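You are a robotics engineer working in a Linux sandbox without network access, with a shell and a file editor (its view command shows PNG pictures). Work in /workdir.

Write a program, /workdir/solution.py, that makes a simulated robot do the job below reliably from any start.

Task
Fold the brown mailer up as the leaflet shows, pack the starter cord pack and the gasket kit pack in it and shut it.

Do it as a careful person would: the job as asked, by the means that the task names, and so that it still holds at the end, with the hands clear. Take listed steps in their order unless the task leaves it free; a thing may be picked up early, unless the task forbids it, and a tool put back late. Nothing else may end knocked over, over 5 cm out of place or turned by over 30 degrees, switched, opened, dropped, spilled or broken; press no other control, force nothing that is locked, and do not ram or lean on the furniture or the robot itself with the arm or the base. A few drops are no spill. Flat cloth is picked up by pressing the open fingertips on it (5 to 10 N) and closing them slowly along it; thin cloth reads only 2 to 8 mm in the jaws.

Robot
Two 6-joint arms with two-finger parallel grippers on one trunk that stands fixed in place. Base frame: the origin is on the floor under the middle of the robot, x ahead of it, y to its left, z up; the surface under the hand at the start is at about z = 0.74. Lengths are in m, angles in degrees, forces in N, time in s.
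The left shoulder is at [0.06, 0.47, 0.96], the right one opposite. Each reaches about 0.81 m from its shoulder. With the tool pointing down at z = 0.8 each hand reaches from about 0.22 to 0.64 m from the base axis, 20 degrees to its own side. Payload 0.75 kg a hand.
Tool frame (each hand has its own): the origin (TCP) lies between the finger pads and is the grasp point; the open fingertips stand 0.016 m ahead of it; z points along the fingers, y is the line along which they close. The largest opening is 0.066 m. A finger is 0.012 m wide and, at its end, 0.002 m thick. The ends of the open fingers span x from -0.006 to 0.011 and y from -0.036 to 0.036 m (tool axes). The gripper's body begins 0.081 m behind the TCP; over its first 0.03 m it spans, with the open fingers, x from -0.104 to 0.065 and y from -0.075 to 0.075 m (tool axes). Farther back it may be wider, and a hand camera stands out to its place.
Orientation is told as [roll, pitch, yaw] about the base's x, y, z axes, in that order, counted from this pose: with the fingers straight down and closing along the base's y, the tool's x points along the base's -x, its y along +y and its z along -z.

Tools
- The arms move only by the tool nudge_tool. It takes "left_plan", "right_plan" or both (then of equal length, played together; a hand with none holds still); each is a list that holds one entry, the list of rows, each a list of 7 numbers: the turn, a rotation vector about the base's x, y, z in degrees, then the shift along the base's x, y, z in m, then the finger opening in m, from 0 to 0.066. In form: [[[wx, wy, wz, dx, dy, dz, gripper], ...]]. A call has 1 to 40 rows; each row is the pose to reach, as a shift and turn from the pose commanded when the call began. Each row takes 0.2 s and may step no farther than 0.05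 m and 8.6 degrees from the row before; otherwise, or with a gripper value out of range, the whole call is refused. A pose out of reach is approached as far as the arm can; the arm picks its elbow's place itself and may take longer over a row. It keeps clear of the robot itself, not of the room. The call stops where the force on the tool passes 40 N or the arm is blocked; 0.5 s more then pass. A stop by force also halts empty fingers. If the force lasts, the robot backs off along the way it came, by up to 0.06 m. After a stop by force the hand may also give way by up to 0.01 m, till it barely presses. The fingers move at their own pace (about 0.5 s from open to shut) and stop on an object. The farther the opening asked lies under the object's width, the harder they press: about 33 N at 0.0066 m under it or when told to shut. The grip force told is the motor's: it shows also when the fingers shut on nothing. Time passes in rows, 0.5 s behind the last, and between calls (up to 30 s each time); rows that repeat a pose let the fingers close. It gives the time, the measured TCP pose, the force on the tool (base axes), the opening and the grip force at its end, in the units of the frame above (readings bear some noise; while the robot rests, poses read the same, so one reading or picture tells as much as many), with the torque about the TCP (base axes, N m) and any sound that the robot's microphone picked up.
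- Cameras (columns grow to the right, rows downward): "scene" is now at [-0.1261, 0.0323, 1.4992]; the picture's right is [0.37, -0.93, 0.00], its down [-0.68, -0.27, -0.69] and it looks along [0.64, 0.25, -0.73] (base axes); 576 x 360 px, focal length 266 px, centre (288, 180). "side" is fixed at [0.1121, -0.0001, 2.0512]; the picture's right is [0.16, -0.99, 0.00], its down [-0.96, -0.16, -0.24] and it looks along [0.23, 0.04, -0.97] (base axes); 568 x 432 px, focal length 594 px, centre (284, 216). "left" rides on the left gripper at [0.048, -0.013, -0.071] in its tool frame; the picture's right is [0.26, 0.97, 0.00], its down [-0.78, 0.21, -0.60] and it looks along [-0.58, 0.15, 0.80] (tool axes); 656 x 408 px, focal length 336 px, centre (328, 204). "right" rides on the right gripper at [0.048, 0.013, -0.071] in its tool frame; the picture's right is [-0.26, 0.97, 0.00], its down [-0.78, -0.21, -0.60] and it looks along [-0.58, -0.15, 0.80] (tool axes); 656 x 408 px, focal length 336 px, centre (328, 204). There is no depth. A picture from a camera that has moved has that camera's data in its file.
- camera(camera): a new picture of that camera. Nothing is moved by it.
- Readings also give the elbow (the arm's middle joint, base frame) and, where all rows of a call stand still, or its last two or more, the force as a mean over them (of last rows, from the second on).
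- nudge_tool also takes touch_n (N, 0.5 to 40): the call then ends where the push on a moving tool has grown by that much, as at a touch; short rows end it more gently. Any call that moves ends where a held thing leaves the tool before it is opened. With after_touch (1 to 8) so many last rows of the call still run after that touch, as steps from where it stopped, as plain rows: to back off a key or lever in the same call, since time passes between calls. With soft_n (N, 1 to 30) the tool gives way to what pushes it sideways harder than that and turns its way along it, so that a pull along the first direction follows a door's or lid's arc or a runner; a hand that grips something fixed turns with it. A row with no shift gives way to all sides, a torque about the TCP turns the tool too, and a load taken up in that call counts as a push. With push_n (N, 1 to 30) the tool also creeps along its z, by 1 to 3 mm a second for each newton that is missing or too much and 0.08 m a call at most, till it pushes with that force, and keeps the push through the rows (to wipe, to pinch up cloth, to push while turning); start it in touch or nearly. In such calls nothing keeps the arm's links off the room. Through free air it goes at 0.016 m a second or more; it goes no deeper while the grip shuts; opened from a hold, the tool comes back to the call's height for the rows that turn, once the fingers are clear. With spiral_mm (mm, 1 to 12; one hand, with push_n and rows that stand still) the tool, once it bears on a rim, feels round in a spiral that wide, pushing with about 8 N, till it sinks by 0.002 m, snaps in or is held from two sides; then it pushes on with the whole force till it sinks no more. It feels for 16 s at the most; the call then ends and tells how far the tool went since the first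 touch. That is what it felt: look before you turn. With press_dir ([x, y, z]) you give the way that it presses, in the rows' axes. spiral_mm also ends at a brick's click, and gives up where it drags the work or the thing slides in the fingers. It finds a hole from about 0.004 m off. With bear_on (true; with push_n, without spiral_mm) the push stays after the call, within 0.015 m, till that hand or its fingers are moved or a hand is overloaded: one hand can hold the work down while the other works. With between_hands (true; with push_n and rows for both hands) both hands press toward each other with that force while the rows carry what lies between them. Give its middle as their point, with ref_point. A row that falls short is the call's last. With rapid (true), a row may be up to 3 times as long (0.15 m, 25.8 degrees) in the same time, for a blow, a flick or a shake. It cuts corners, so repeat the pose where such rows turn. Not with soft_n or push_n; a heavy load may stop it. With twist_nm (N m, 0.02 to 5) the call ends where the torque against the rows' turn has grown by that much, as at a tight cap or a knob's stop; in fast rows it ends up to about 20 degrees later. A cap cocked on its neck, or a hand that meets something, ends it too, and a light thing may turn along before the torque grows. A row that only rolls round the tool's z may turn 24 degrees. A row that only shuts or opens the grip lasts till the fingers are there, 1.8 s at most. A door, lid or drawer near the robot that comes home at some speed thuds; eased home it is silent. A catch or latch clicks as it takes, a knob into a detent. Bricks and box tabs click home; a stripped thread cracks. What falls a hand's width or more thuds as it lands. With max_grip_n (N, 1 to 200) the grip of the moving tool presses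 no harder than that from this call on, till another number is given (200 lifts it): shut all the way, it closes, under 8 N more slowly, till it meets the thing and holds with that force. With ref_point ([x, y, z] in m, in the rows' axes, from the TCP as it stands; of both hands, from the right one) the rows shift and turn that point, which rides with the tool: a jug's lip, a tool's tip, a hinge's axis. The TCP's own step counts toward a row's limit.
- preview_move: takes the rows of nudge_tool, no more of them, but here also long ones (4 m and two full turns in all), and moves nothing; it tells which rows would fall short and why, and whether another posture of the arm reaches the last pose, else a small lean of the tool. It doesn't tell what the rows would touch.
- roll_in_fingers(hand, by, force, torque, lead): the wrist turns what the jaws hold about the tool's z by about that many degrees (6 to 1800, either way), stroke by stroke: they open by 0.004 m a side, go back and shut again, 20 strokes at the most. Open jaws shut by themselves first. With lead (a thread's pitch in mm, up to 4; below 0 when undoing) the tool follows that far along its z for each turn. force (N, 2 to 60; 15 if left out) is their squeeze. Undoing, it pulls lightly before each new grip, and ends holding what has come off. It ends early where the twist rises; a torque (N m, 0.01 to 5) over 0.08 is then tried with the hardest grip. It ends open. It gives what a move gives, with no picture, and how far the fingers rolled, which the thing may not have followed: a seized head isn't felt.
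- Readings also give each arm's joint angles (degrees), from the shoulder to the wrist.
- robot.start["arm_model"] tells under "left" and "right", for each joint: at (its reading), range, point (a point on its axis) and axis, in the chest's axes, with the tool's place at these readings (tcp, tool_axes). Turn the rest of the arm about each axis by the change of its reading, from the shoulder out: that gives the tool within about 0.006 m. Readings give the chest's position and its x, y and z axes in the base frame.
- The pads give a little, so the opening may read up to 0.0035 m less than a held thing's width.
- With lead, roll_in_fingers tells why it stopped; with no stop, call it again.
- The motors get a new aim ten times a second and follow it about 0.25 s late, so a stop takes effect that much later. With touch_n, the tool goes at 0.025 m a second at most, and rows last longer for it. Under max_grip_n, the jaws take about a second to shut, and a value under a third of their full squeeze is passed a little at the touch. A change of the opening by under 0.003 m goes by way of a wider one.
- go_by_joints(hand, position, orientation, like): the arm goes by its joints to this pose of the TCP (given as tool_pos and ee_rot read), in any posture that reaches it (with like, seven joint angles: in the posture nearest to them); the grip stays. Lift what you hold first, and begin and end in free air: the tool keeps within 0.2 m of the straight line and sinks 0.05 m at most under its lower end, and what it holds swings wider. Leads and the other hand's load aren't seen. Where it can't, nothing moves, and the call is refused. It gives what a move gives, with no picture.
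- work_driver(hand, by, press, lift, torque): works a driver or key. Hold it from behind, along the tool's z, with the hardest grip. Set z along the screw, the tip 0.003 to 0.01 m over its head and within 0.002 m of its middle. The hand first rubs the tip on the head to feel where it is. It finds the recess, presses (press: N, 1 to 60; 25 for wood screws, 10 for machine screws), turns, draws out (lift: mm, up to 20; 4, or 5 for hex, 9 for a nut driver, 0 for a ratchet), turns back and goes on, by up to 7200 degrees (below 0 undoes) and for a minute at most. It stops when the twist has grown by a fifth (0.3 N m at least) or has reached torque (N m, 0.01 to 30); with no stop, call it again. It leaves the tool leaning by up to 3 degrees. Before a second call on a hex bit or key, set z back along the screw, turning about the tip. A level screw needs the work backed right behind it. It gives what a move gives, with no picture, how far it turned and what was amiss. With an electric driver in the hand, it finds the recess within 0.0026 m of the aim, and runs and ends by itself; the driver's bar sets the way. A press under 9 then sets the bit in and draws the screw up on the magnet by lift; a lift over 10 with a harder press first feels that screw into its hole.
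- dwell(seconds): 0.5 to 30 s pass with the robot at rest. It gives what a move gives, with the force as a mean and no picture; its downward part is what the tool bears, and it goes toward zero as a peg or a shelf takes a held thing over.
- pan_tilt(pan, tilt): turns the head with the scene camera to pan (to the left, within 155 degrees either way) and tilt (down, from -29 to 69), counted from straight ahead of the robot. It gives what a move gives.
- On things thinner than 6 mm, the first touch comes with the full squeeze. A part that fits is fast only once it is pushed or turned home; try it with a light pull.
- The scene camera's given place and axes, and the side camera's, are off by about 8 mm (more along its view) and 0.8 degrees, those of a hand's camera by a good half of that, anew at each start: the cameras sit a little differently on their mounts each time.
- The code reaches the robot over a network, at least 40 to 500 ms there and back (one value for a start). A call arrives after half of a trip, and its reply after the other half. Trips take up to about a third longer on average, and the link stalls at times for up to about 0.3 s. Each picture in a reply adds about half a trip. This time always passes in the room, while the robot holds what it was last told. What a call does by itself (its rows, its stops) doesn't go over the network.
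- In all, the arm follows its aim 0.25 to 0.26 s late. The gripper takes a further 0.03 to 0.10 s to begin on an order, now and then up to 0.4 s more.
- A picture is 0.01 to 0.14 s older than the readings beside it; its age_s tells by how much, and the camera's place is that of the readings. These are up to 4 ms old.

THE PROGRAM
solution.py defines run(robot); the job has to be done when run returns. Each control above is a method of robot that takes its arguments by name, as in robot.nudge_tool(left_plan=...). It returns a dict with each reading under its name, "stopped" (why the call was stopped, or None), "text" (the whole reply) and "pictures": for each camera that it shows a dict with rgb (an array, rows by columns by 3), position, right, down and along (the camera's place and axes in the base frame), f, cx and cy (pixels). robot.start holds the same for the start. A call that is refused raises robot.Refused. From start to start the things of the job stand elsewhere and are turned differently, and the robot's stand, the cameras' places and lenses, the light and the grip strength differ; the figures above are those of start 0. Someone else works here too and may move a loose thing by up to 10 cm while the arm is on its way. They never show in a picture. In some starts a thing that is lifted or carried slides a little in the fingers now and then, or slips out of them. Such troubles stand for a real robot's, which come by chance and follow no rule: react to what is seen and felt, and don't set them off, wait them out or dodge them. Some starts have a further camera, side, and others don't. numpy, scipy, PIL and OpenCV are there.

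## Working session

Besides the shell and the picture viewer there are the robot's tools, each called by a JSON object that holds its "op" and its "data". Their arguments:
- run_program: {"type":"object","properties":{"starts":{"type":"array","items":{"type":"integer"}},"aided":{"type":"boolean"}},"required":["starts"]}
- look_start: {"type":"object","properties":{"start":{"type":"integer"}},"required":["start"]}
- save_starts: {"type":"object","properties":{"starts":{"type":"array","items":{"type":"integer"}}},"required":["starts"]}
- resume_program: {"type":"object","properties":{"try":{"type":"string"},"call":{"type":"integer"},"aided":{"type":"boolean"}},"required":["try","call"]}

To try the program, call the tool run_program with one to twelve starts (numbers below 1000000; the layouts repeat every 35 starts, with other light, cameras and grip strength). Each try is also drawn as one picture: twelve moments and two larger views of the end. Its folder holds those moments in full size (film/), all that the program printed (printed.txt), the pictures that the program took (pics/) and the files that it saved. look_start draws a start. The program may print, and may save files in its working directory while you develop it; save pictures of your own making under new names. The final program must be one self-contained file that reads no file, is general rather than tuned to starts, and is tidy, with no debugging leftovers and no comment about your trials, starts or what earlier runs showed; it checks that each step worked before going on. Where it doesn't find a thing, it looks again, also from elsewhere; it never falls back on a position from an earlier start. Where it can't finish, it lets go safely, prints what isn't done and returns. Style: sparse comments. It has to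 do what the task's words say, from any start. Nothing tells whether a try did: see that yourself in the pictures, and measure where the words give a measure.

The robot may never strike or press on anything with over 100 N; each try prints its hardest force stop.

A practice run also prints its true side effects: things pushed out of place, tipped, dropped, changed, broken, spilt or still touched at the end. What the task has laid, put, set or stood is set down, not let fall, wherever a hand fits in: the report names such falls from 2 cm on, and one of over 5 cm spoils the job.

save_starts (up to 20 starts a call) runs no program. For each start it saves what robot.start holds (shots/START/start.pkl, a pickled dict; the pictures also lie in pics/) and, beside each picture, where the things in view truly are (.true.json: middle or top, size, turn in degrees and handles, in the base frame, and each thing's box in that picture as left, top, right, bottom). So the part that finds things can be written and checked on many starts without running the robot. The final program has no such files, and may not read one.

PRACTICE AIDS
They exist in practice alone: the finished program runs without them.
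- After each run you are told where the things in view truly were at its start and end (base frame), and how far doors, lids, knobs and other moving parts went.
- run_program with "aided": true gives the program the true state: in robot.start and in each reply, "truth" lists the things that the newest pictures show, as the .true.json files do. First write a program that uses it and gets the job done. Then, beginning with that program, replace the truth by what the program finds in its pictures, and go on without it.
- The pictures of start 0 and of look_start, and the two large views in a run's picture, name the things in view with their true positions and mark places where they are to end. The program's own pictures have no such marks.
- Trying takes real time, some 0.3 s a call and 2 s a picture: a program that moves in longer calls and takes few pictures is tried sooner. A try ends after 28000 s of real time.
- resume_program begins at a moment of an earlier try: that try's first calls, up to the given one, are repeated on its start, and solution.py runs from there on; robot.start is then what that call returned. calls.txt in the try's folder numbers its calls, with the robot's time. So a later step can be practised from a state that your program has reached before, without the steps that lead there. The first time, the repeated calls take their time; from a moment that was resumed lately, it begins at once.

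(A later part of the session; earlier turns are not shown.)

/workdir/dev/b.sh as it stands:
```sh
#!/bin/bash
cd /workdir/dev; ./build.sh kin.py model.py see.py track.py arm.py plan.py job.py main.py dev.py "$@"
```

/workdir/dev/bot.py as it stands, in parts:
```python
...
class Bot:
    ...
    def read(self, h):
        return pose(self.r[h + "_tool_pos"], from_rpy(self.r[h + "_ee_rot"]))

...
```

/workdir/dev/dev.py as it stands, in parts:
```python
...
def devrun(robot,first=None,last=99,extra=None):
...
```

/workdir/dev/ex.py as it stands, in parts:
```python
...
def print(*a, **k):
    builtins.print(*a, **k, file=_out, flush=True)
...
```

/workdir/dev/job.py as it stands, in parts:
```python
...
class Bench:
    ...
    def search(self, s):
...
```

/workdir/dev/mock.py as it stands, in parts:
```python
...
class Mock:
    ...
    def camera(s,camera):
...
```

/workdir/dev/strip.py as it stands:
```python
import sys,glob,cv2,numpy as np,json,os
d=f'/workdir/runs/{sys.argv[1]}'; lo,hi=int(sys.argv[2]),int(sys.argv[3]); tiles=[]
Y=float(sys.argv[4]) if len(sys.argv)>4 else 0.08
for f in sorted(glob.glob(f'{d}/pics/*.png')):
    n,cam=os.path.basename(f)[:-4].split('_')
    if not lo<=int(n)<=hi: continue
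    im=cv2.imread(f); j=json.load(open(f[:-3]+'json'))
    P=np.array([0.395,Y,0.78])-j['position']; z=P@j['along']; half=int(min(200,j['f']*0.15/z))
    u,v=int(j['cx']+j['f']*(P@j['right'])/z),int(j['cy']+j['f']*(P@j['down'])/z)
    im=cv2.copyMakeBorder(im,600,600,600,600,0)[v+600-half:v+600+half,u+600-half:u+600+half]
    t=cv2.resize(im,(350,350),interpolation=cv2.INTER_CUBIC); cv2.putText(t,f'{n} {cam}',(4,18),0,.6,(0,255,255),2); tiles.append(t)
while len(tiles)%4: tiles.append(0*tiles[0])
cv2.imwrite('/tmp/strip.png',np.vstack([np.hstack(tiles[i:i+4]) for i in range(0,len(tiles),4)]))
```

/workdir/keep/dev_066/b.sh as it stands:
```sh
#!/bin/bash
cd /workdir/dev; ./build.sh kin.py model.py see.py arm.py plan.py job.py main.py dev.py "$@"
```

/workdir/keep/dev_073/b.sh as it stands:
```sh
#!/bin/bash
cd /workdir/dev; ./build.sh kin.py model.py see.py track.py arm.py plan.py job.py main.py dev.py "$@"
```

View /tmp/strip.png

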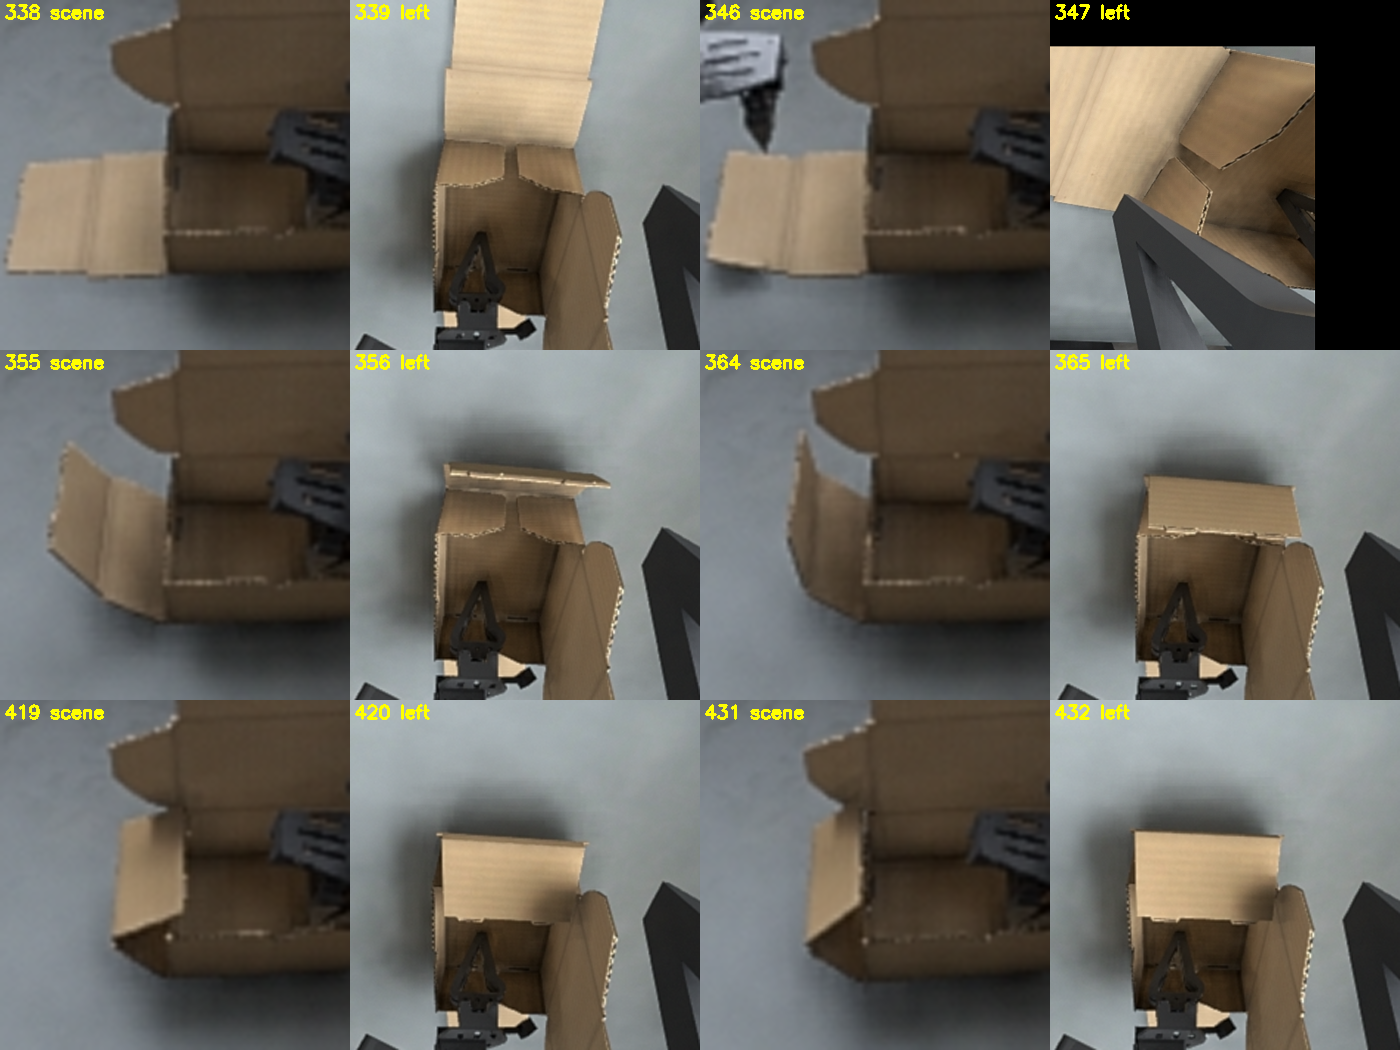

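```bash
cd /workdir/dev; python3 strip.py 089_start17522 399 515; sed -n 320,338p ../runs/089_start17513/calls.txt | awk '{printf "%s:%s%s ",$1,$2,($4=="nudge_tool"?"":"("substr($4,1,3)")")}'; echo; echo; sed -n 380,470p ../runs/089_start17522/calls.txt | awk '{printf "%s:%s%s ",$1,$2,($4=="nudge_tool"?"":"("substr($4,1,3)")")}'; echo
```

```text
320:641.0 321:642.1(dwe) 322:642.2(cam) 323:642.4(cam) 324:646.5 325:647.7 326:654.8 327:658.4 328:661.8 329:663.1 330:664.2(dwe) 331:664.3(cam) 332:664.5(cam) 333:668.8 334:669.8 335:674.2 336:678.9 337:681.9 338:683.7 

380:762.4 381:767.3 382:771.1 383:772.0 384:773.2(dwe) 385:773.4(cam) 386:773.6(cam) 387:778.0 388:779.1 389:786.0 390:789.9 391:793.0 392:794.5 393:795.6(dwe) 394:795.8(cam) 395:796.1(cam) 396:800.6 397:801.7 398:806.2 399:810.9 400:811.8 401:814.3 402:816.8 403:820.5(dwe) 404:824.1(dwe) 405:827.8(dwe) 406:831.5(dwe) 407:834.8 408:836.8 409:838.8 410:842.3 411:844.3 412:846.8 413:850.5(dwe) 414:854.2(dwe) 415:857.9(dwe) 416:861.6(dwe) 417:865.0 418:866.5 419:868.0 420:871.3 421:873.4 422:875.9 423:879.6(dwe) 424:883.3(dwe) 425:887.0(dwe) 426:890.6(dwe) 427:894.1 428:896.2 429:898.7 430:902.4(dwe) 431:906.0(dwe) 432:909.7(dwe) 433:913.4(dwe) 434:916.9 435:918.4 436:919.9 437:921.5 438:923.0 439:924.5(go_) 440:928.2 441:929.1 442:930.3(dwe) 443:930.5(cam) 444:930.8(cam) 445:935.3 446:936.4 447:939.7 448:942.8 449:944.1 450:945.2 451:948.5 452:949.5 453:950.6(dwe) 454:950.8(cam) 455:951.1(cam) 456:957.8 457:958.9 458:962.6 459:966.2 460:967.5 461:968.6 462:971.9 463:972.9 464:974.1(dwe) 465:974.3(cam) 466:974.6(cam) 467:982.1 468:983.2 469:986.9 470:990.0 
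```

View /tmp/strip.png

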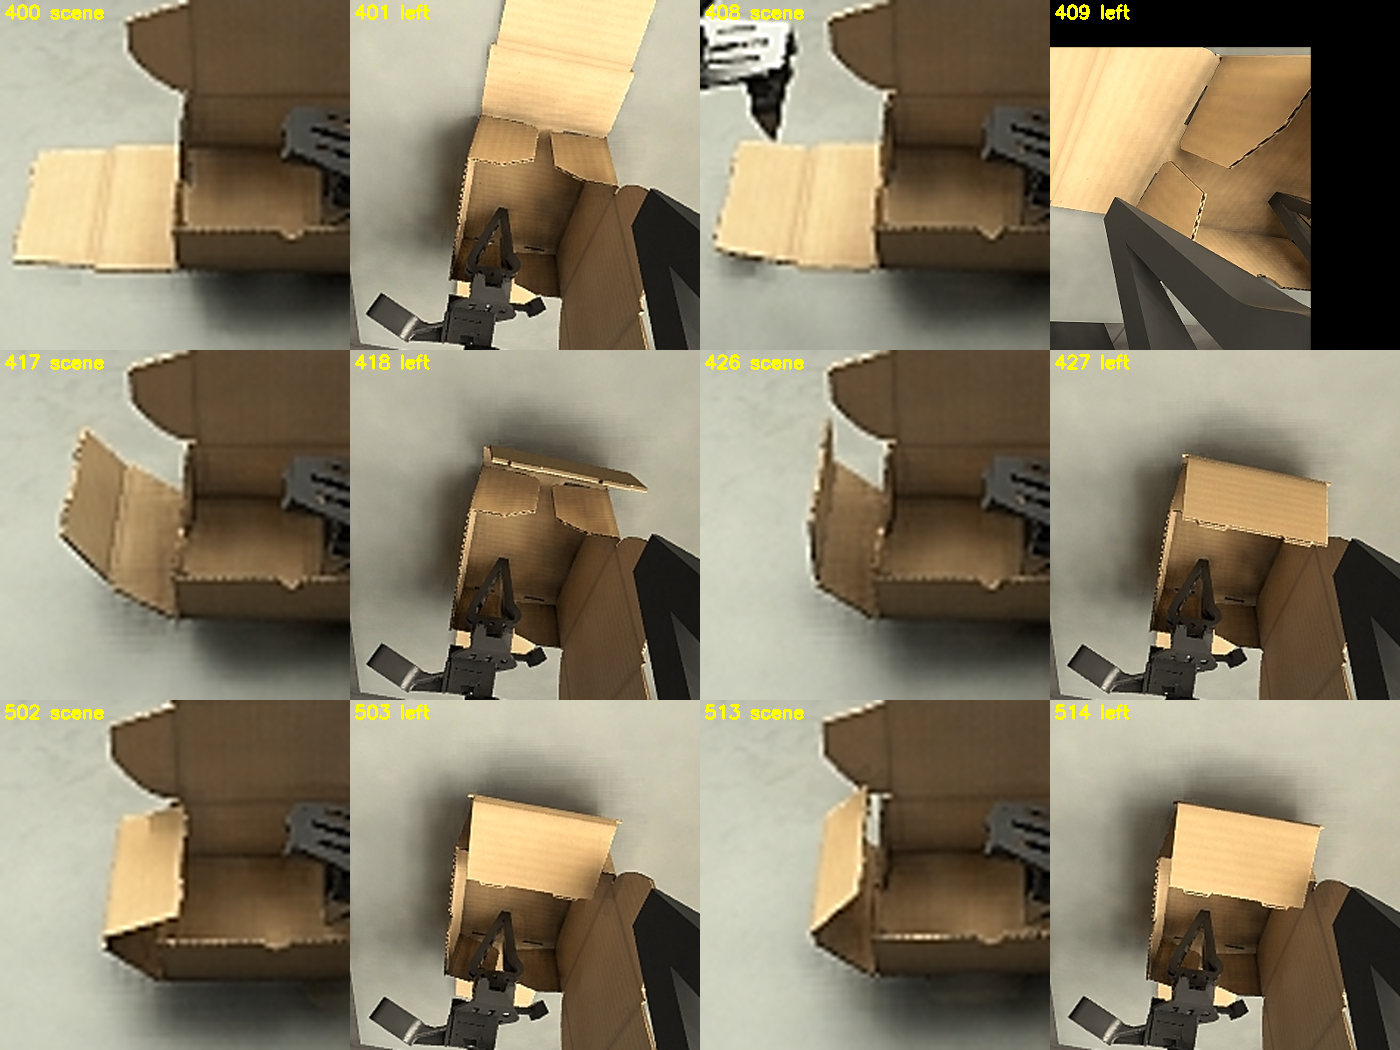

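```bash
cd /workdir/dev; cat > e38.py <<'E'
def run(robot):
    devrun(robot,last=6)
E
./b.sh e38.py; cat > t94.py <<'E'
import sys,glob,pickle,re,numpy as np
rows=[]
for r in sys.argv[1:]:
  for d in sorted(glob.glob(f'/workdir/runs/{r}_*')):
    try: L=open(d+'/out.txt').read().split('\n')
    except FileNotFoundError: continue
    A={}; cur=None
    for l in L:
        if l.startswith('=='):
            cur={'6':'L','7':'R'}.get(l.split()[2]); 
            if cur: rows.append([d[-14:].replace('_start',' ').split('/')[-1],cur])
        elif ' OBS ' in l:
            if cur and 'review:side' in l: rows[-1].append('est(%s)'%','.join(re.search(k+cur+r'=(-?\d+)',l)[1] for k in('outer','top','inner')))
        else:
            A.update({k:int(v) for k,v in re.findall(r' (\w+)=(-?\d+)',l)})
            if cur and re.search('through|down|squeezed',l) and 'STOP' not in l and len(rows[-1])<12:
                rows[-1].append(l.split()[1][0]+'(%s)'%','.join(str(A.get(k+cur,0)) for k in('outer','top','inner')))
for r in rows: print(*r[:2],*r[3:])
E
python3 t94.py 084 087 | cut -c1-170
```

```text
084 10502 L t(42,1,17) est(42,3,16) t(86,56,35) t(46,27,17) est(47,27,21) t(89,36,22) d(89,97,63) s(89,68,112)
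084 10502 R t(42,3,16) est(42,4,16) t(88,52,35) t(47,25,17) est(48,24,20) t(90,34,21) d(90,97,56) s(90,76,104)
084 20005 L t(42,1,18) est(41,4,17) t(88,50,38) t(47,24,19) est(47,26,20) t(90,32,23) d(90,95,67) s(90,69,111)
084 20005 R t(43,2,18) est(42,4,17) t(90,48,36) t(48,23,18) est(49,23,19) t(90,30,22) d(90,95,66) s(90,69,111)
084 20013 L t(42,3,16) est(42,3,16) t(88,60,33) t(47,31,16) est(47,27,21) t(88,40,20) d(88,89,75) s(90,68,112)
084 20013 R t(43,3,16) est(41,4,16) t(89,51,32) t(48,24,16) est(46,23,19) t(90,32,19) d(90,96,66) s(90,69,111)
084 20046 L t(42,1,18) est(42,4,17) t(89,49,38) t(48,23,18) est(47,24,19) t(90,30,22) d(90,97,64) s(90,67,113)
084 20046 R t(41,3,18) est(41,4,17) t(88,47,40) t(47,23,19) est(47,24,20) t(90,30,23) d(90,98,63) s(90,67,113) t(90,80,100) est(89,80,100)
084 20084 L t(42,1,18) est(41,4,17) t(87,48,41) t(46,24,20) est(46,25,21) t(90,32,25) d(90,96,66) s(90,67,113)
084 20084 R t(41,3,17) est(46,1,8) t(90,43,37) t(47,20,18) est(48,24,12) t(90,26,22) d(90,95,66) s(90,68,112)
084 20085 L t(44,4,12) est(43,2,15) t(89,58,26) t(48,29,13) est(47,26,18) t(90,39,16) d(90,96,66) s(90,70,110)
084 20085 R t(44,4,14) est(43,3,15) t(87,63,27) t(47,31,14) est(48,26,20) t(90,40,16) d(90,95,66) s(90,71,109)
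084 20105 L t(43,1,17) est(42,3,17) t(89,48,37) t(48,24,18) est(48,25,20) t(90,34,22) d(90,96,65) s(90,69,111)
084 20105 R t(42,4,17) est(42,4,17) t(90,40,37) t(48,19,18) est(48,20,17) t(90,26,22) d(90,97,63) s(90,69,111)
084 20117 L t(42,4,16) est(42,4,17) t(87,59,33) t(47,29,16) est(47,31,19) t(90,39,20) d(90,95,66) s(90,70,110)
084 20117 R t(43,1,18) est(42,4,17) t(89,50,38) t(48,24,19) est(47,25,20) t(90,33,24) d(90,90,74) s(90,70,110)
087 14008 L t(43,3,14) est(43,2,15) t(87,58,28) t(47,28,14) est(47,26,19) t(90,37,16) d(90,88,76) s(90,69,111) s(90,80,100)
087 14008 R t(43,3,13) est(42,3,16) t(87,63,27) t(47,31,14) est(46,26,20) t(89,42,16) d(89,85,80) s(89,71,109) s(89,78,102)
087 14034 L t(42,1,18) est(42,4,17) t(87,54,38) t(47,28,19) est(47,27,22) t(89,36,23) d(89,97,63) s(89,73,107)
087 14034 R t(44,9,8) est(44,3,15) t(86,73,18) t(47,37,9) est(47,27,21) t(88,49,11) d(88,94,65) s(90,72,108)
087 20005 L t(42,1,19) est(41,4,17) t(88,48,40) t(47,24,20) est(47,25,20) t(90,31,23) d(90,98,63) s(90,67,113)
087 20005 R t(42,1,18) est(42,3,17) t(89,47,38) t(48,23,18) est(49,23,18) t(89,30,23) d(89,96,63) s(89,68,112)
087 3506 L t(43,3,17) est(42,4,17) t(90,40,37) t(48,20,18) est(48,22,18) t(90,27,22) d(90,94,68) s(90,72,108)
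087 3506 R t(43,1,16) est(42,3,16) t(87,55,36) t(47,27,17) est(47,26,20) t(89,35,21) d(89,91,71) s(89,71,109)
087 3532 L t(43,3,16) est(42,4,17) t(88,52,35) t(47,26,17) est(47,26,20) t(90,35,20) d(89,93,59) s(89,73,107)
087 3532 R t(42,1,17) est(47,-1,9) t(88,47,39) t(47,22,19) est(45,27,15) t(90,30,23) d(90,94,68) s(90,72,108)
087 3534 L t(43,4,16) est(42,3,16) t(89,53,31) t(48,26,16) est(48,24,18) t(88,35,19) d(88,98,63) s(90,67,113)
087 3534 R t(42,4,17) est(41,5,17) t(90,42,37) t(48,19,18) est(47,21,17) t(90,27,23) d(90,98,62) s(90,69,111)
```

{"op": "run_program", "data": {"starts": [17513,17522], "aided": true}}

```text
start 17513: the program ran to its end; ended at 694 s after 346 calls; force stops 0; side effects: mailer is still touched; picture: runs/090_start17513/film.png
truly, at the start (base frame, m): brown mailer middle [0.344, 0.027, 0.741], turned -122.0 degrees; starter cord pack middle [0.446, 0.343, 0.749], turned 95.0 degrees; brown mailer inside top [0.348, 0.025, 0.743], turned -122.0 degrees; gasket kit pack middle [0.531, -0.332, 0.749], turned 105.0 degrees; brown mailer right lid wing middle [0.437, -0.155, 0.741], turned to 0.0 degrees (shut 90.0, open 0.0); brown mailer right back ear middle [0.357, -0.116, 0.741], turned to 0.0 degrees (shut 90.0, open 0.0); brown mailer left inner wall middle [0.447, 0.192, 0.741], turned to 0.0 degrees (shut 90.0, open 0.0); brown mailer left wall top middle [0.429, 0.163, 0.741], turned to 0.0 degrees (shut 90.0, open 0.0); brown mailer lid middle [0.493, -0.065, 0.741], turned to -0.0 degrees (shut 90.0, open 0.0); brown mailer back wall middle [0.419, -0.02, 0.741], turned to -0.0 degrees (shut 90.0, open 0.0); brown mailer right outer wall middle [0.278, -0.079, 0.741], turned to -0.0 degrees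 (shut 90.0, open 0.0); brown mailer left outer wall middle [0.41, 0.133, 0.741], turned to -0.0 degrees (shut 90.0, open 0.0); brown mailer right wall top middle [0.26, -0.109, 0.741], turned to 0.0 degrees (shut 90.0, open 0.0); brown mailer right inner wall middle [0.242, -0.138, 0.741], turned to 0.0 degrees (shut 90.0, open 0.0); brown mailer left front ear middle [0.331, 0.17, 0.741], turned to -0.0 degrees (shut 90.0, open 0.0); brown mailer tuck flap middle [0.563, -0.109, 0.741], turned to -0.0 degrees (shut 90.0, open 0.0)
truly, at the end (base frame, m): brown mailer middle [0.391, 0.001, 0.741], turned -87.0 degrees; starter cord pack middle [0.443, 0.407, 0.749], turned 2.0 degrees; brown mailer inside top [0.395, 0.001, 0.743], turned -87.0 degrees; gasket kit pack middle [0.531, -0.332, 0.749], turned 105.0 degrees; brown mailer front wall middle [0.332, -0.002, 0.773], turned to 86.5 degrees (shut 90.0, open 0.0); brown mailer right front ear middle [0.361, -0.091, 0.773], turned to 89.2 degrees (shut 90.0, open 0.0); brown mailer right back ear middle [0.428, -0.087, 0.773], turned to 89.2 degrees (shut 90.0, open 0.0); brown mailer back wall middle [0.449, 0.004, 0.773], turned to 86.7 degrees (shut 90.0, open 0.0); brown mailer right outer wall middle [0.396, -0.124, 0.742], turned to 0.8 degrees (shut 90.0, open 0.0); brown mailer left inner wall middle [0.386, 0.088, 0.775], turned to 98.8 degrees (shut 90.0, open 0.0); brown mailer left front ear middle [0.353, 0.09, 0.773], turned to 89.5 degrees (shut 90.0, open 0.0); brown mailer right wall top middle [0.398, -0.158, 0.742], turned to 0.5 degrees (shut 90.0, open 0.0); brown mailer left outer wall middle [0.386, 0.095, 0.773], turned to 89.6 degrees (shut 90.0, open 0.0); brown mailer left wall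 top middle [0.386, 0.091, 0.805], turned to 80.4 degrees (shut 90.0, open 0.0); brown mailer lid middle [0.454, 0.004, 0.859], turned to 0.1 degrees (shut 90.0, open 0.0); brown mailer left back ear middle [0.419, 0.093, 0.773], turned to 89.5 degrees (shut 90.0, open 0.0)
truly, parts that move: brown mailer right lid wing turns from 90 (shut) to 0 (open) degrees: 0 at the start, 0 to 0.1 on the way, 0.1 at the end; brown mailer right back ear turns from 90 (shut) to 0 (open) degrees: 0 at the start, -29.1 to 152.6 on the way, 89.2 at the end; brown mailer left inner wall turns from 90 (shut) to 0 (open) degrees: 0 at the start, 0 to 112.7 on the way, 98.8 at the end; brown mailer left wall top turns from 90 (shut) to 0 (open) degrees: 0 at the start, -1.2 to 97.8 on the way, 80.4 at the end; brown mailer lid turns from 90 (shut) to 0 (open) degrees: -0 at the start, -0.4 to 0.1 on the way, 0.1 at the end; brown mailer back wall turns from 90 (shut) to 0 (open) degrees: -0 at the start, -0 to 148.2 on the way, 86.7 at the end; brown mailer right outer wall turns from 90 (shut) to 0 (open) degrees: -0 at the start, -0.3 to 3.3 on the way, 0.8 at the end; brown mailer left outer wall turns from 90 (shut) to 0 (open) degrees: -0 at the start, -0 to 90.1 on the way, 89.6 at the end

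start 17522: the program ran to its end; ended at 753 s after 358 calls; force stops 1, the hardest at 40 N; side effects: mailer is still touched; picture: runs/090_start17522/film.png
truly, at the start (base frame, m): brown mailer middle [0.376, -0.048, 0.741], turned -110.0 degrees; starter cord pack middle [0.449, 0.302, 0.749], turned 96.0 degrees; brown mailer inside top [0.38, -0.05, 0.743], turned -110.0 degrees; gasket kit pack middle [0.574, -0.337, 0.749], turned 15.0 degrees; brown mailer right outer wall middle [0.332, -0.165, 0.741], turned to -0.0 degrees (shut 90.0, open 0.0); brown mailer right wall top middle [0.32, -0.198, 0.741], turned to 0.0 degrees (shut 90.0, open 0.0); brown mailer right front ear middle [0.255, -0.126, 0.741], turned to -0.0 degrees (shut 90.0, open 0.0); brown mailer right inner wall middle [0.308, -0.23, 0.741], turned to 0.0 degrees (shut 90.0, open 0.0); brown mailer right back ear middle [0.417, -0.186, 0.741], turned to 0.0 degrees (shut 90.0, open 0.0); brown mailer front wall middle [0.294, -0.018, 0.741], turned to 0.0 degrees (shut 90.0, open 0.0); brown mailer left front ear middle [0.335, 0.09, 0.741], turned to -0.0 degrees (shut 90.0, open 0.0); brown mailer back wall middle [0.459, -0.079, 0.741], turned to -0.0 degrees (shut 90.0, open 0.0); brown mailer left wall top middle [0.432, 0.102, 0.741], turned to 0.0 degrees (shut 90.0, open 0.0); brown mailer left outer wall middle [0.42, 0.069, 0.741], turned to -0.0 degrees (shut 90.0, open 0.0); brown mailer left inner wall middle [0.444, 0.134, 0.741], turned to 0.0 degrees (shut 90.0, open 0.0); brown mailer right lid wing middle [0.503, -0.208, 0.741], turned to 0.0 degrees (shut 90.0, open 0.0)
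truly, at the end (base frame, m): brown mailer middle [0.393, -0.004, 0.741], turned -89.0 degrees; starter cord pack middle [0.449, 0.401, 0.749], turned 0.0 degrees; brown mailer inside top [0.397, -0.004, 0.743], turned -89.0 degrees; gasket kit pack middle [0.574, -0.337, 0.749], turned 15.0 degrees; brown mailer front wall middle [0.335, -0.005, 0.773], turned to 86.3 degrees (shut 90.0, open 0.0); brown mailer right front ear middle [0.361, -0.095, 0.773], turned to 88.6 degrees (shut 90.0, open 0.0); brown mailer right back ear middle [0.428, -0.093, 0.773], turned to 90.1 degrees (shut 90.0, open 0.0); brown mailer back wall middle [0.452, -0.003, 0.773], turned to 86.5 degrees (shut 90.0, open 0.0); brown mailer right outer wall middle [0.395, -0.129, 0.742], turned to 0.7 degrees (shut 90.0, open 0.0); brown mailer left inner wall middle [0.392, 0.083, 0.775], turned to 99.6 degrees (shut 90.0, open 0.0); brown mailer left front ear middle [0.359, 0.086, 0.773], turned to 89.5 degrees (shut 90.0, open 0.0); brown mailer right wall top middle [0.396, -0.164, 0.742], turned to 0.5 degrees (shut 90.0, open 0.0); brown mailer left outer wall middle [0.392, 0.09, 0.773], turned to 89.6 degrees (shut 90.0, open 0.0); brown mailer left wall top middle [0.392, 0.086, 0.805], turned to 79.7 degrees (shut 90.0, open 0.0); brown mailer lid middle [0.457, -0.003, 0.859], turned to 0.1 degrees (shut 90.0, open 0.0); brown mailer left back ear middle [0.425, 0.087, 0.773], turned to 89.5 degrees (shut 90.0, open 0.0)
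truly, parts that move: brown mailer right outer wall turns from 90 (shut) to 0 (open) degrees: -0 at the start, -0 to 3.4 on the way, 0.7 at the end; brown mailer right wall top turns from 90 (shut) to 0 (open) degrees: 0 at the start, 0 to 3 on the way, 0.5 at the end; brown mailer right front ear turns from 90 (shut) to 0 (open) degrees: -0 at the start, -19.5 to 151.2 on the way, 88.6 at the end; brown mailer right inner wall turns from 90 (shut) to 0 (open) degrees: 0 at the start, 0 to 2.4 on the way, 0.7 at the end; brown mailer right back ear turns from 90 (shut) to 0 (open) degrees: 0 at the start, -27.8 to 154 on the way, 90.1 at the end; brown mailer front wall turns from 90 (shut) to 0 (open) degrees: 0 at the start, 0 to 145 on the way, 86.3 at the end; brown mailer left front ear turns from 90 (shut) to 0 (open) degrees: -0 at the start, -25.4 to 155.2 on the way, 89.5 at the end; brown mailer back wall turns from 90 (shut) to 0 (open) degrees: -0 at the start, -0 to 147.5 on the way, 86.5 at the end
```

```bash
cd /workdir/dev; cp ../keep/final_088.py ../solution.py; ls ../runs/089_start17522/pics | grep png | tr '\n' ' ' | sed 's/.png//g;s/_scene/s/g;s/_left/l/g;s/_right/r/g' | cut -c120-; echo; python3 strip.py 089_start17522 340 401 0.02; sed -n '/def ear(self/,/def on_flap/p' job.py; sed -n '/5 square/,$p' ../runs/090_start17522/out.txt | cut -c1-150
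```

```text
086s 088s 089l 090r 092s 093l 094r 097s 098l 099r 112s 113l 114r 119s 120l 121r 132s 133l 134r 139s 140l 141r 152s 153l 154r 157s 158l 159r 163s 164l 172s 173l 191s 192l 193r 196s 197l 198r 202s 203r 210s 211r 217s 218r 222s 223l 224r 233s 234l 235r 238s 239l 240r 244s 245r 252s 253r 271s 272l 273r 276s 277l 278r 287s 288l 289r 292s 293l 294r 298s 299r 312s 313r 326s 327r 333s 334l 335r 339s 340l 353s 354l 367s 368l 378s 379l 389s 390l 400s 401l 408s 409l 417s 418l 426s 427l 502s 503l 513s 514l 524s 525l 535s 536l 585s 586l 591s 592l 593r 602s 603l 604r 607s 608l 609r 613s 614l 622s 623l 634s 635l 

    def ear(self, e, s):
        """Sweeps an ear in, far past square so that it stays."""
        name = ear_of(e, s)
        headings = [22, 20, 18, 20, 24] if e > 0 else [-3, 0, -3, -14, -24]

        def T(t):
            a, tilt = (np.interp(t, [-20, 45, 100, 140, 172], v) for v in (headings, [45, 47, 50, 50, 49]))
            return tip_at(self.on(name, 70 * e, 134 * s, -5, **{name: t}), leaning(self.way(sin(a), -s * cos(a)), tilt, self.way(1, 0)))

        self.hold_inside(-s)
        first = self.angles[name] - 22
        self.fly(s, shift(T(first), 0.06 * self.way(0, s) + 0.05 * UP), 0)
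        self.go(s, [shift(T(first), 0.025 * self.way(0, s)), T(first)], step=0.015)
        self.go(s, [T(t) for t in np.linspace(first, 155, 19)[1:]], step=0.008)
        self.st(s, name)
        self.rig.wait(6)
        self.go(s, [T(t) for t in np.linspace(155, 65, 8)[1:]], step=0.012)
        self.go(s, shift(T(65), 0.05 * self.way(0, s) + 0.04 * UP))
        self.st(s, "off")
        self.angles.update({name: 89, WALL[e]: min(self.angles[WALL[e]], 79)})

    def straighten(self, e, s):
        """Pulls a wall upright by its ear."""
        wall, ear = WALL[e], ear_of(e, s)
        R = rot(self.way(0, -1), 20 + 8 * e) @ leaning(self.way(0, -s), 10, self.way(1, 0))

        def T(t):
            p = self.on(ear, 98 * e, 120 * s, **{wall: t, ear: 90})
            return tip_at(p, self.eased(s, p, rot(self.way(0, -e), t - 85) @ R))

        self.hold_inside(-s)
        first = self.angles[wall]
        self.fly(s, back_off(T(first), 0.05), 0.03)
        self.go(s, T(first), step=0.015)
        self.go(s, T(first), 0, hold=3)
        self.st(s, "gripped")
        self.go(s, [T(t) for t in np.linspace(first, 96, 6)[1:]], hold=2)
        self.st(s, "pulled")
        self.go(s, T(96), 0.03, hold=2)
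        self.go(s, back_off(T(96), 0.05))
        self.st(s, "off")
        self.angles[wall] = 86

    def on_flap(self, s, angles, depth, tilt=24, gap=0.0, force=0, off=0):
== #294 5 square the walls t=622
#297 gripped l tip (-36,89,47) push (0,1,1) F8 g4 box(0,-1,-1) fearL=89 
#298 pulled l tip (-25,89,41) push (2,-0,-2) F20 g4 box(0,-1,-1) front=92 
#300 off l tip (-26,97,87) push (0,1,2) F4 g30 box(0,-1,-1) front=87 
#305 OBS review:until (387,-3,0) 0.87 front=87 
#308 gripped l tip (35,91,47) push (0,-0,0) F10 g3 box(1,0,-1) bearL=86 
#309 pulled l tip (23,91,41) push (1,-1,-2) F7 g3 box(1,0,-1) back=92 
#311 off l tip (-9,99,75) push (-1,1,2) F13 g30 box(1,0,-1) back=88 
#316 OBS review:until (387,-2,1) 0.85 back=88 
== #316 6 roll the left side t=659
#319 pushed l tip (-1,223,-1) push (-0,-6,-1) F20 g66 box(2,-1,-1)  
#320 lifted l tip (0,197,51) push (-0,-4,-5) F8 g66 box(3,-2,-1) innerL=40 topL=15 
#324 OBS side:<lambda> (388,-4,-0) 0.82 outerL=-1 topL=2 innerL=14 
#327 through l tip (-12,64,110) push (0,-1,-0) F13 g0 box(1,-0,-0) bearL=90 innerL=28 outerL=90 topL=9 
#328 through l tip (-11,190,92) push (-0,1,-0) F13 g0 box(1,-0,-0) innerL=17 outerL=42 topL=3 
#333 OBS review:side (388,-5,-0) 0.85 outerL=42 topL=4 innerL=17 
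#336 through l tip (-13,76,72) push (2,-3,-12) F11 g0 box(1,0,-0) innerL=35 outerL=90 topL=46 
#337 through l tip (-13,156,78) push (1,0,-1) F11 g0 box(1,0,-0) innerL=17 outerL=48 topL=22 
#342 OBS review:side (388,-5,-0) 0.84 outerL=48 topL=24 innerL=19 
#345 through l tip (-12,53,97) push (-1,1,2) F13 g66 box(1,0,-0) innerL=22 outerL=90 topL=32 
#346 STOP stopped in row 20 (left hand): the force on the tool passed its limit at 40 N (the readings are from after the
#348 down l tip (-3,98,24) push (0,-0,-0) F4 g27 box(3,-2,-1) innerL=64 topL=98 
#349 squeezed l tip (-7,95,25) push (-1,-0,-0) F12 g8 box(1,0,1) innerL=111 topL=70 
#351 pushed l tip (-6,95,17) push (1,-2,-6) F18 g9 box(1,0,1) innerL=101 topL=80 clickclick
#353 off l tip (-36,108,100) push (2,-1,-0) F5 g35 box(1,0,1)  
#358 OBS review:until (389,-4,1) 0.79 outerL=90 topL=80 innerL=99 
DONE 752.5
```

View /tmp/strip.png

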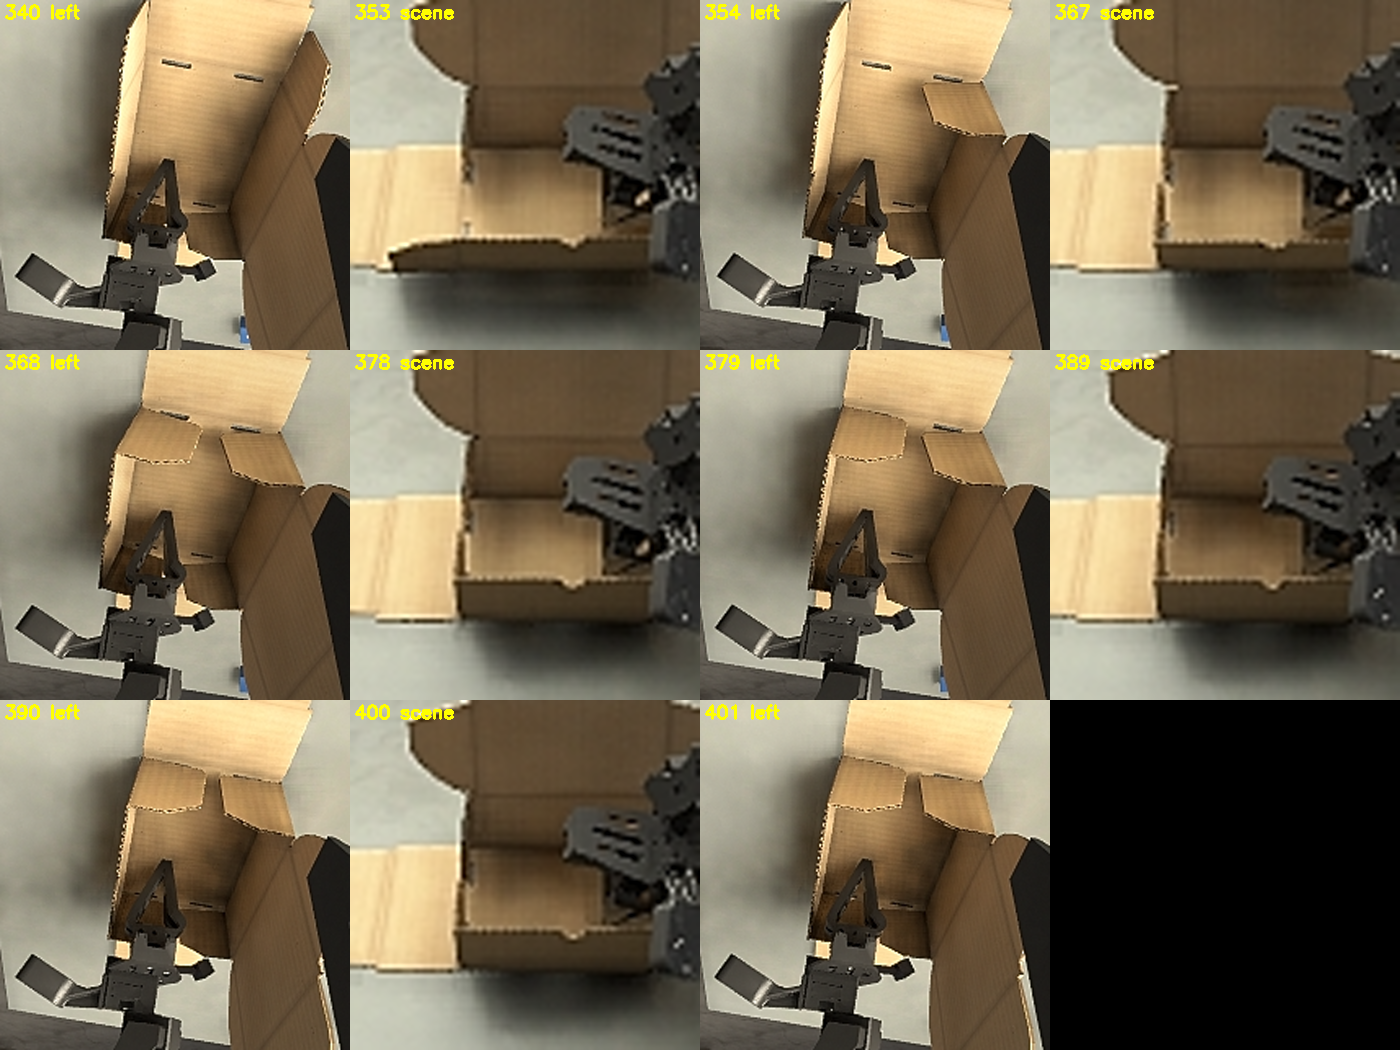

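```bash
cd /workdir; cat > solution.py <<'E'
def run(robot):
    A={}
    for r in [robot.start, robot.camera(camera='scene'), robot.camera(camera='left')]:
        for t in r.get('truth') or []:
            if 'now' in t: A[t['name'][13:]]=t['now']
            if t['name']=='brown mailer': A['box']=(t['centre'],t['yaw'],t['tilt'])
    print(A)
    raise SystemExit('probe')
E
```

```text
(no output)
```

{"op": "resume_program", "data": {"try": "089_start17513", "call": 332, "aided": true}}

```text
start 17513: the program crashed; ended at 665 s after 2 calls; force stops 0; side effects: mailer is still touched; picture: runs/091_start17513/film.png
truly, at the start (base frame, m): brown mailer middle [0.344, 0.027, 0.741], turned -122.0 degrees; starter cord pack middle [0.446, 0.343, 0.749], turned 95.0 degrees; brown mailer inside top [0.348, 0.025, 0.743], turned -122.0 degrees; gasket kit pack middle [0.531, -0.332, 0.749], turned 105.0 degrees; brown mailer right lid wing middle [0.437, -0.155, 0.741], turned to 0.0 degrees (shut 90.0, open 0.0); brown mailer right back ear middle [0.357, -0.116, 0.741], turned to 0.0 degrees (shut 90.0, open 0.0); brown mailer left inner wall middle [0.447, 0.192, 0.741], turned to 0.0 degrees (shut 90.0, open 0.0); brown mailer left wall top middle [0.429, 0.163, 0.741], turned to 0.0 degrees (shut 90.0, open 0.0); brown mailer lid middle [0.493, -0.065, 0.741], turned to -0.0 degrees (shut 90.0, open 0.0); brown mailer back wall middle [0.419, -0.02, 0.741], turned to -0.0 degrees (shut 90.0, open 0.0); brown mailer right outer wall middle [0.278, -0.079, 0.741], turned to -0.0 degrees (shut 90.0, open 0.0); brown mailer left outer wall middle [0.41, 0.133, 0.741], turned to -0.0 degrees (shut 90.0, open 0.0); brown mailer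 right wall top middle [0.26, -0.109, 0.741], turned to 0.0 degrees (shut 90.0, open 0.0); brown mailer right inner wall middle [0.242, -0.138, 0.741], turned to 0.0 degrees (shut 90.0, open 0.0); brown mailer left front ear middle [0.331, 0.17, 0.741], turned to -0.0 degrees (shut 90.0, open 0.0); brown mailer tuck flap middle [0.563, -0.109, 0.741], turned to -0.0 degrees (shut 90.0, open 0.0)
truly, at the end (base frame, m): brown mailer middle [0.393, 0.0, 0.741], turned -89.0 degrees; starter cord pack middle [0.445, 0.406, 0.749], turned 2.0 degrees; brown mailer inside top [0.397, 0.0, 0.743], turned -89.0 degrees; gasket kit pack middle [0.531, -0.332, 0.749], turned 105.0 degrees; brown mailer front wall middle [0.334, -0.001, 0.773], turned to 86.5 degrees (shut 90.0, open 0.0); brown mailer right front ear middle [0.362, -0.091, 0.773], turned to 89.2 degrees (shut 90.0, open 0.0); brown mailer right back ear middle [0.428, -0.089, 0.773], turned to 89.5 degrees (shut 90.0, open 0.0); brown mailer back wall middle [0.45, 0.001, 0.773], turned to 87.7 degrees (shut 90.0, open 0.0); brown mailer right outer wall middle [0.396, -0.125, 0.742], turned to 0.0 degrees (shut 90.0, open 0.0); brown mailer left front ear middle [0.357, 0.089, 0.773], turned to 89.2 degrees (shut 90.0, open 0.0); brown mailer right wall top middle [0.397, -0.16, 0.742], turned to 0.7 degrees (shut 90.0, open 0.0); brown mailer lid middle [0.454, 0.002, 0.859], turned to 0.0 degrees (shut 90.0, open 0.0); brown mailer left back ear middle [0.423, 0.091, 0.773], turned to 90.0 degrees (shut 90.0, open 0.0); brown mailer right lid wing middle [0.456, -0.104, 0.86], turned to 0.2 degrees (shut 90.0, open 0.0); brown mailer left outer wall middle [0.39, 0.115, 0.765], turned to 46.6 degrees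 (shut 90.0, open 0.0); brown mailer right inner wall middle [0.398, -0.194, 0.742], turned to 0.4 degrees (shut 90.0, open 0.0)
truly, parts that move: brown mailer right lid wing turns from 90 (shut) to 0 (open) degrees: 0 at the start, 0 to 0.2 on the way, 0.2 at the end; brown mailer right back ear turns from 90 (shut) to 0 (open) degrees: 0 at the start, -27.8 to 152.9 on the way, 89.5 at the end; brown mailer left inner wall turns from 90 (shut) to 0 (open) degrees: 0 at the start, 0 to 51.4 on the way, 25.1 at the end; brown mailer left wall top turns from 90 (shut) to 0 (open) degrees: 0 at the start, -1.2 to 27.9 on the way, 12.9 at the end; brown mailer lid turns from 90 (shut) to 0 (open) degrees: -0 at the start, -0.3 to 0.1 on the way, 0 at the end; brown mailer back wall turns from 90 (shut) to 0 (open) degrees: -0 at the start, -0 to 148.1 on the way, 87.7 at the end; brown mailer right outer wall turns from 90 (shut) to 0 (open) degrees: -0 at the start, -0.1 to 3.5 on the way, 0 at the end; brown mailer left outer wall turns from 90 (shut) to 0 (open) degrees: -0 at the start, -0 to 88.6 on the way, 46.6 at the end
{'box': ([0.393, 0.0, 0.741], -89.0, 0), 'front wall': 86.5, 'right front ear': 89.2, 'right back ear': 89.5, 'back wall': 87.7, 'right outer wall': 0.0, 'left front ear': 89.2, 'right wall top': 0.7, 'lid': 0.0, 'left back ear': 90.0, 'right lid wing': 0.2, 'left outer wall': 46.6, 'right inner wall': 0.4}
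probe
```

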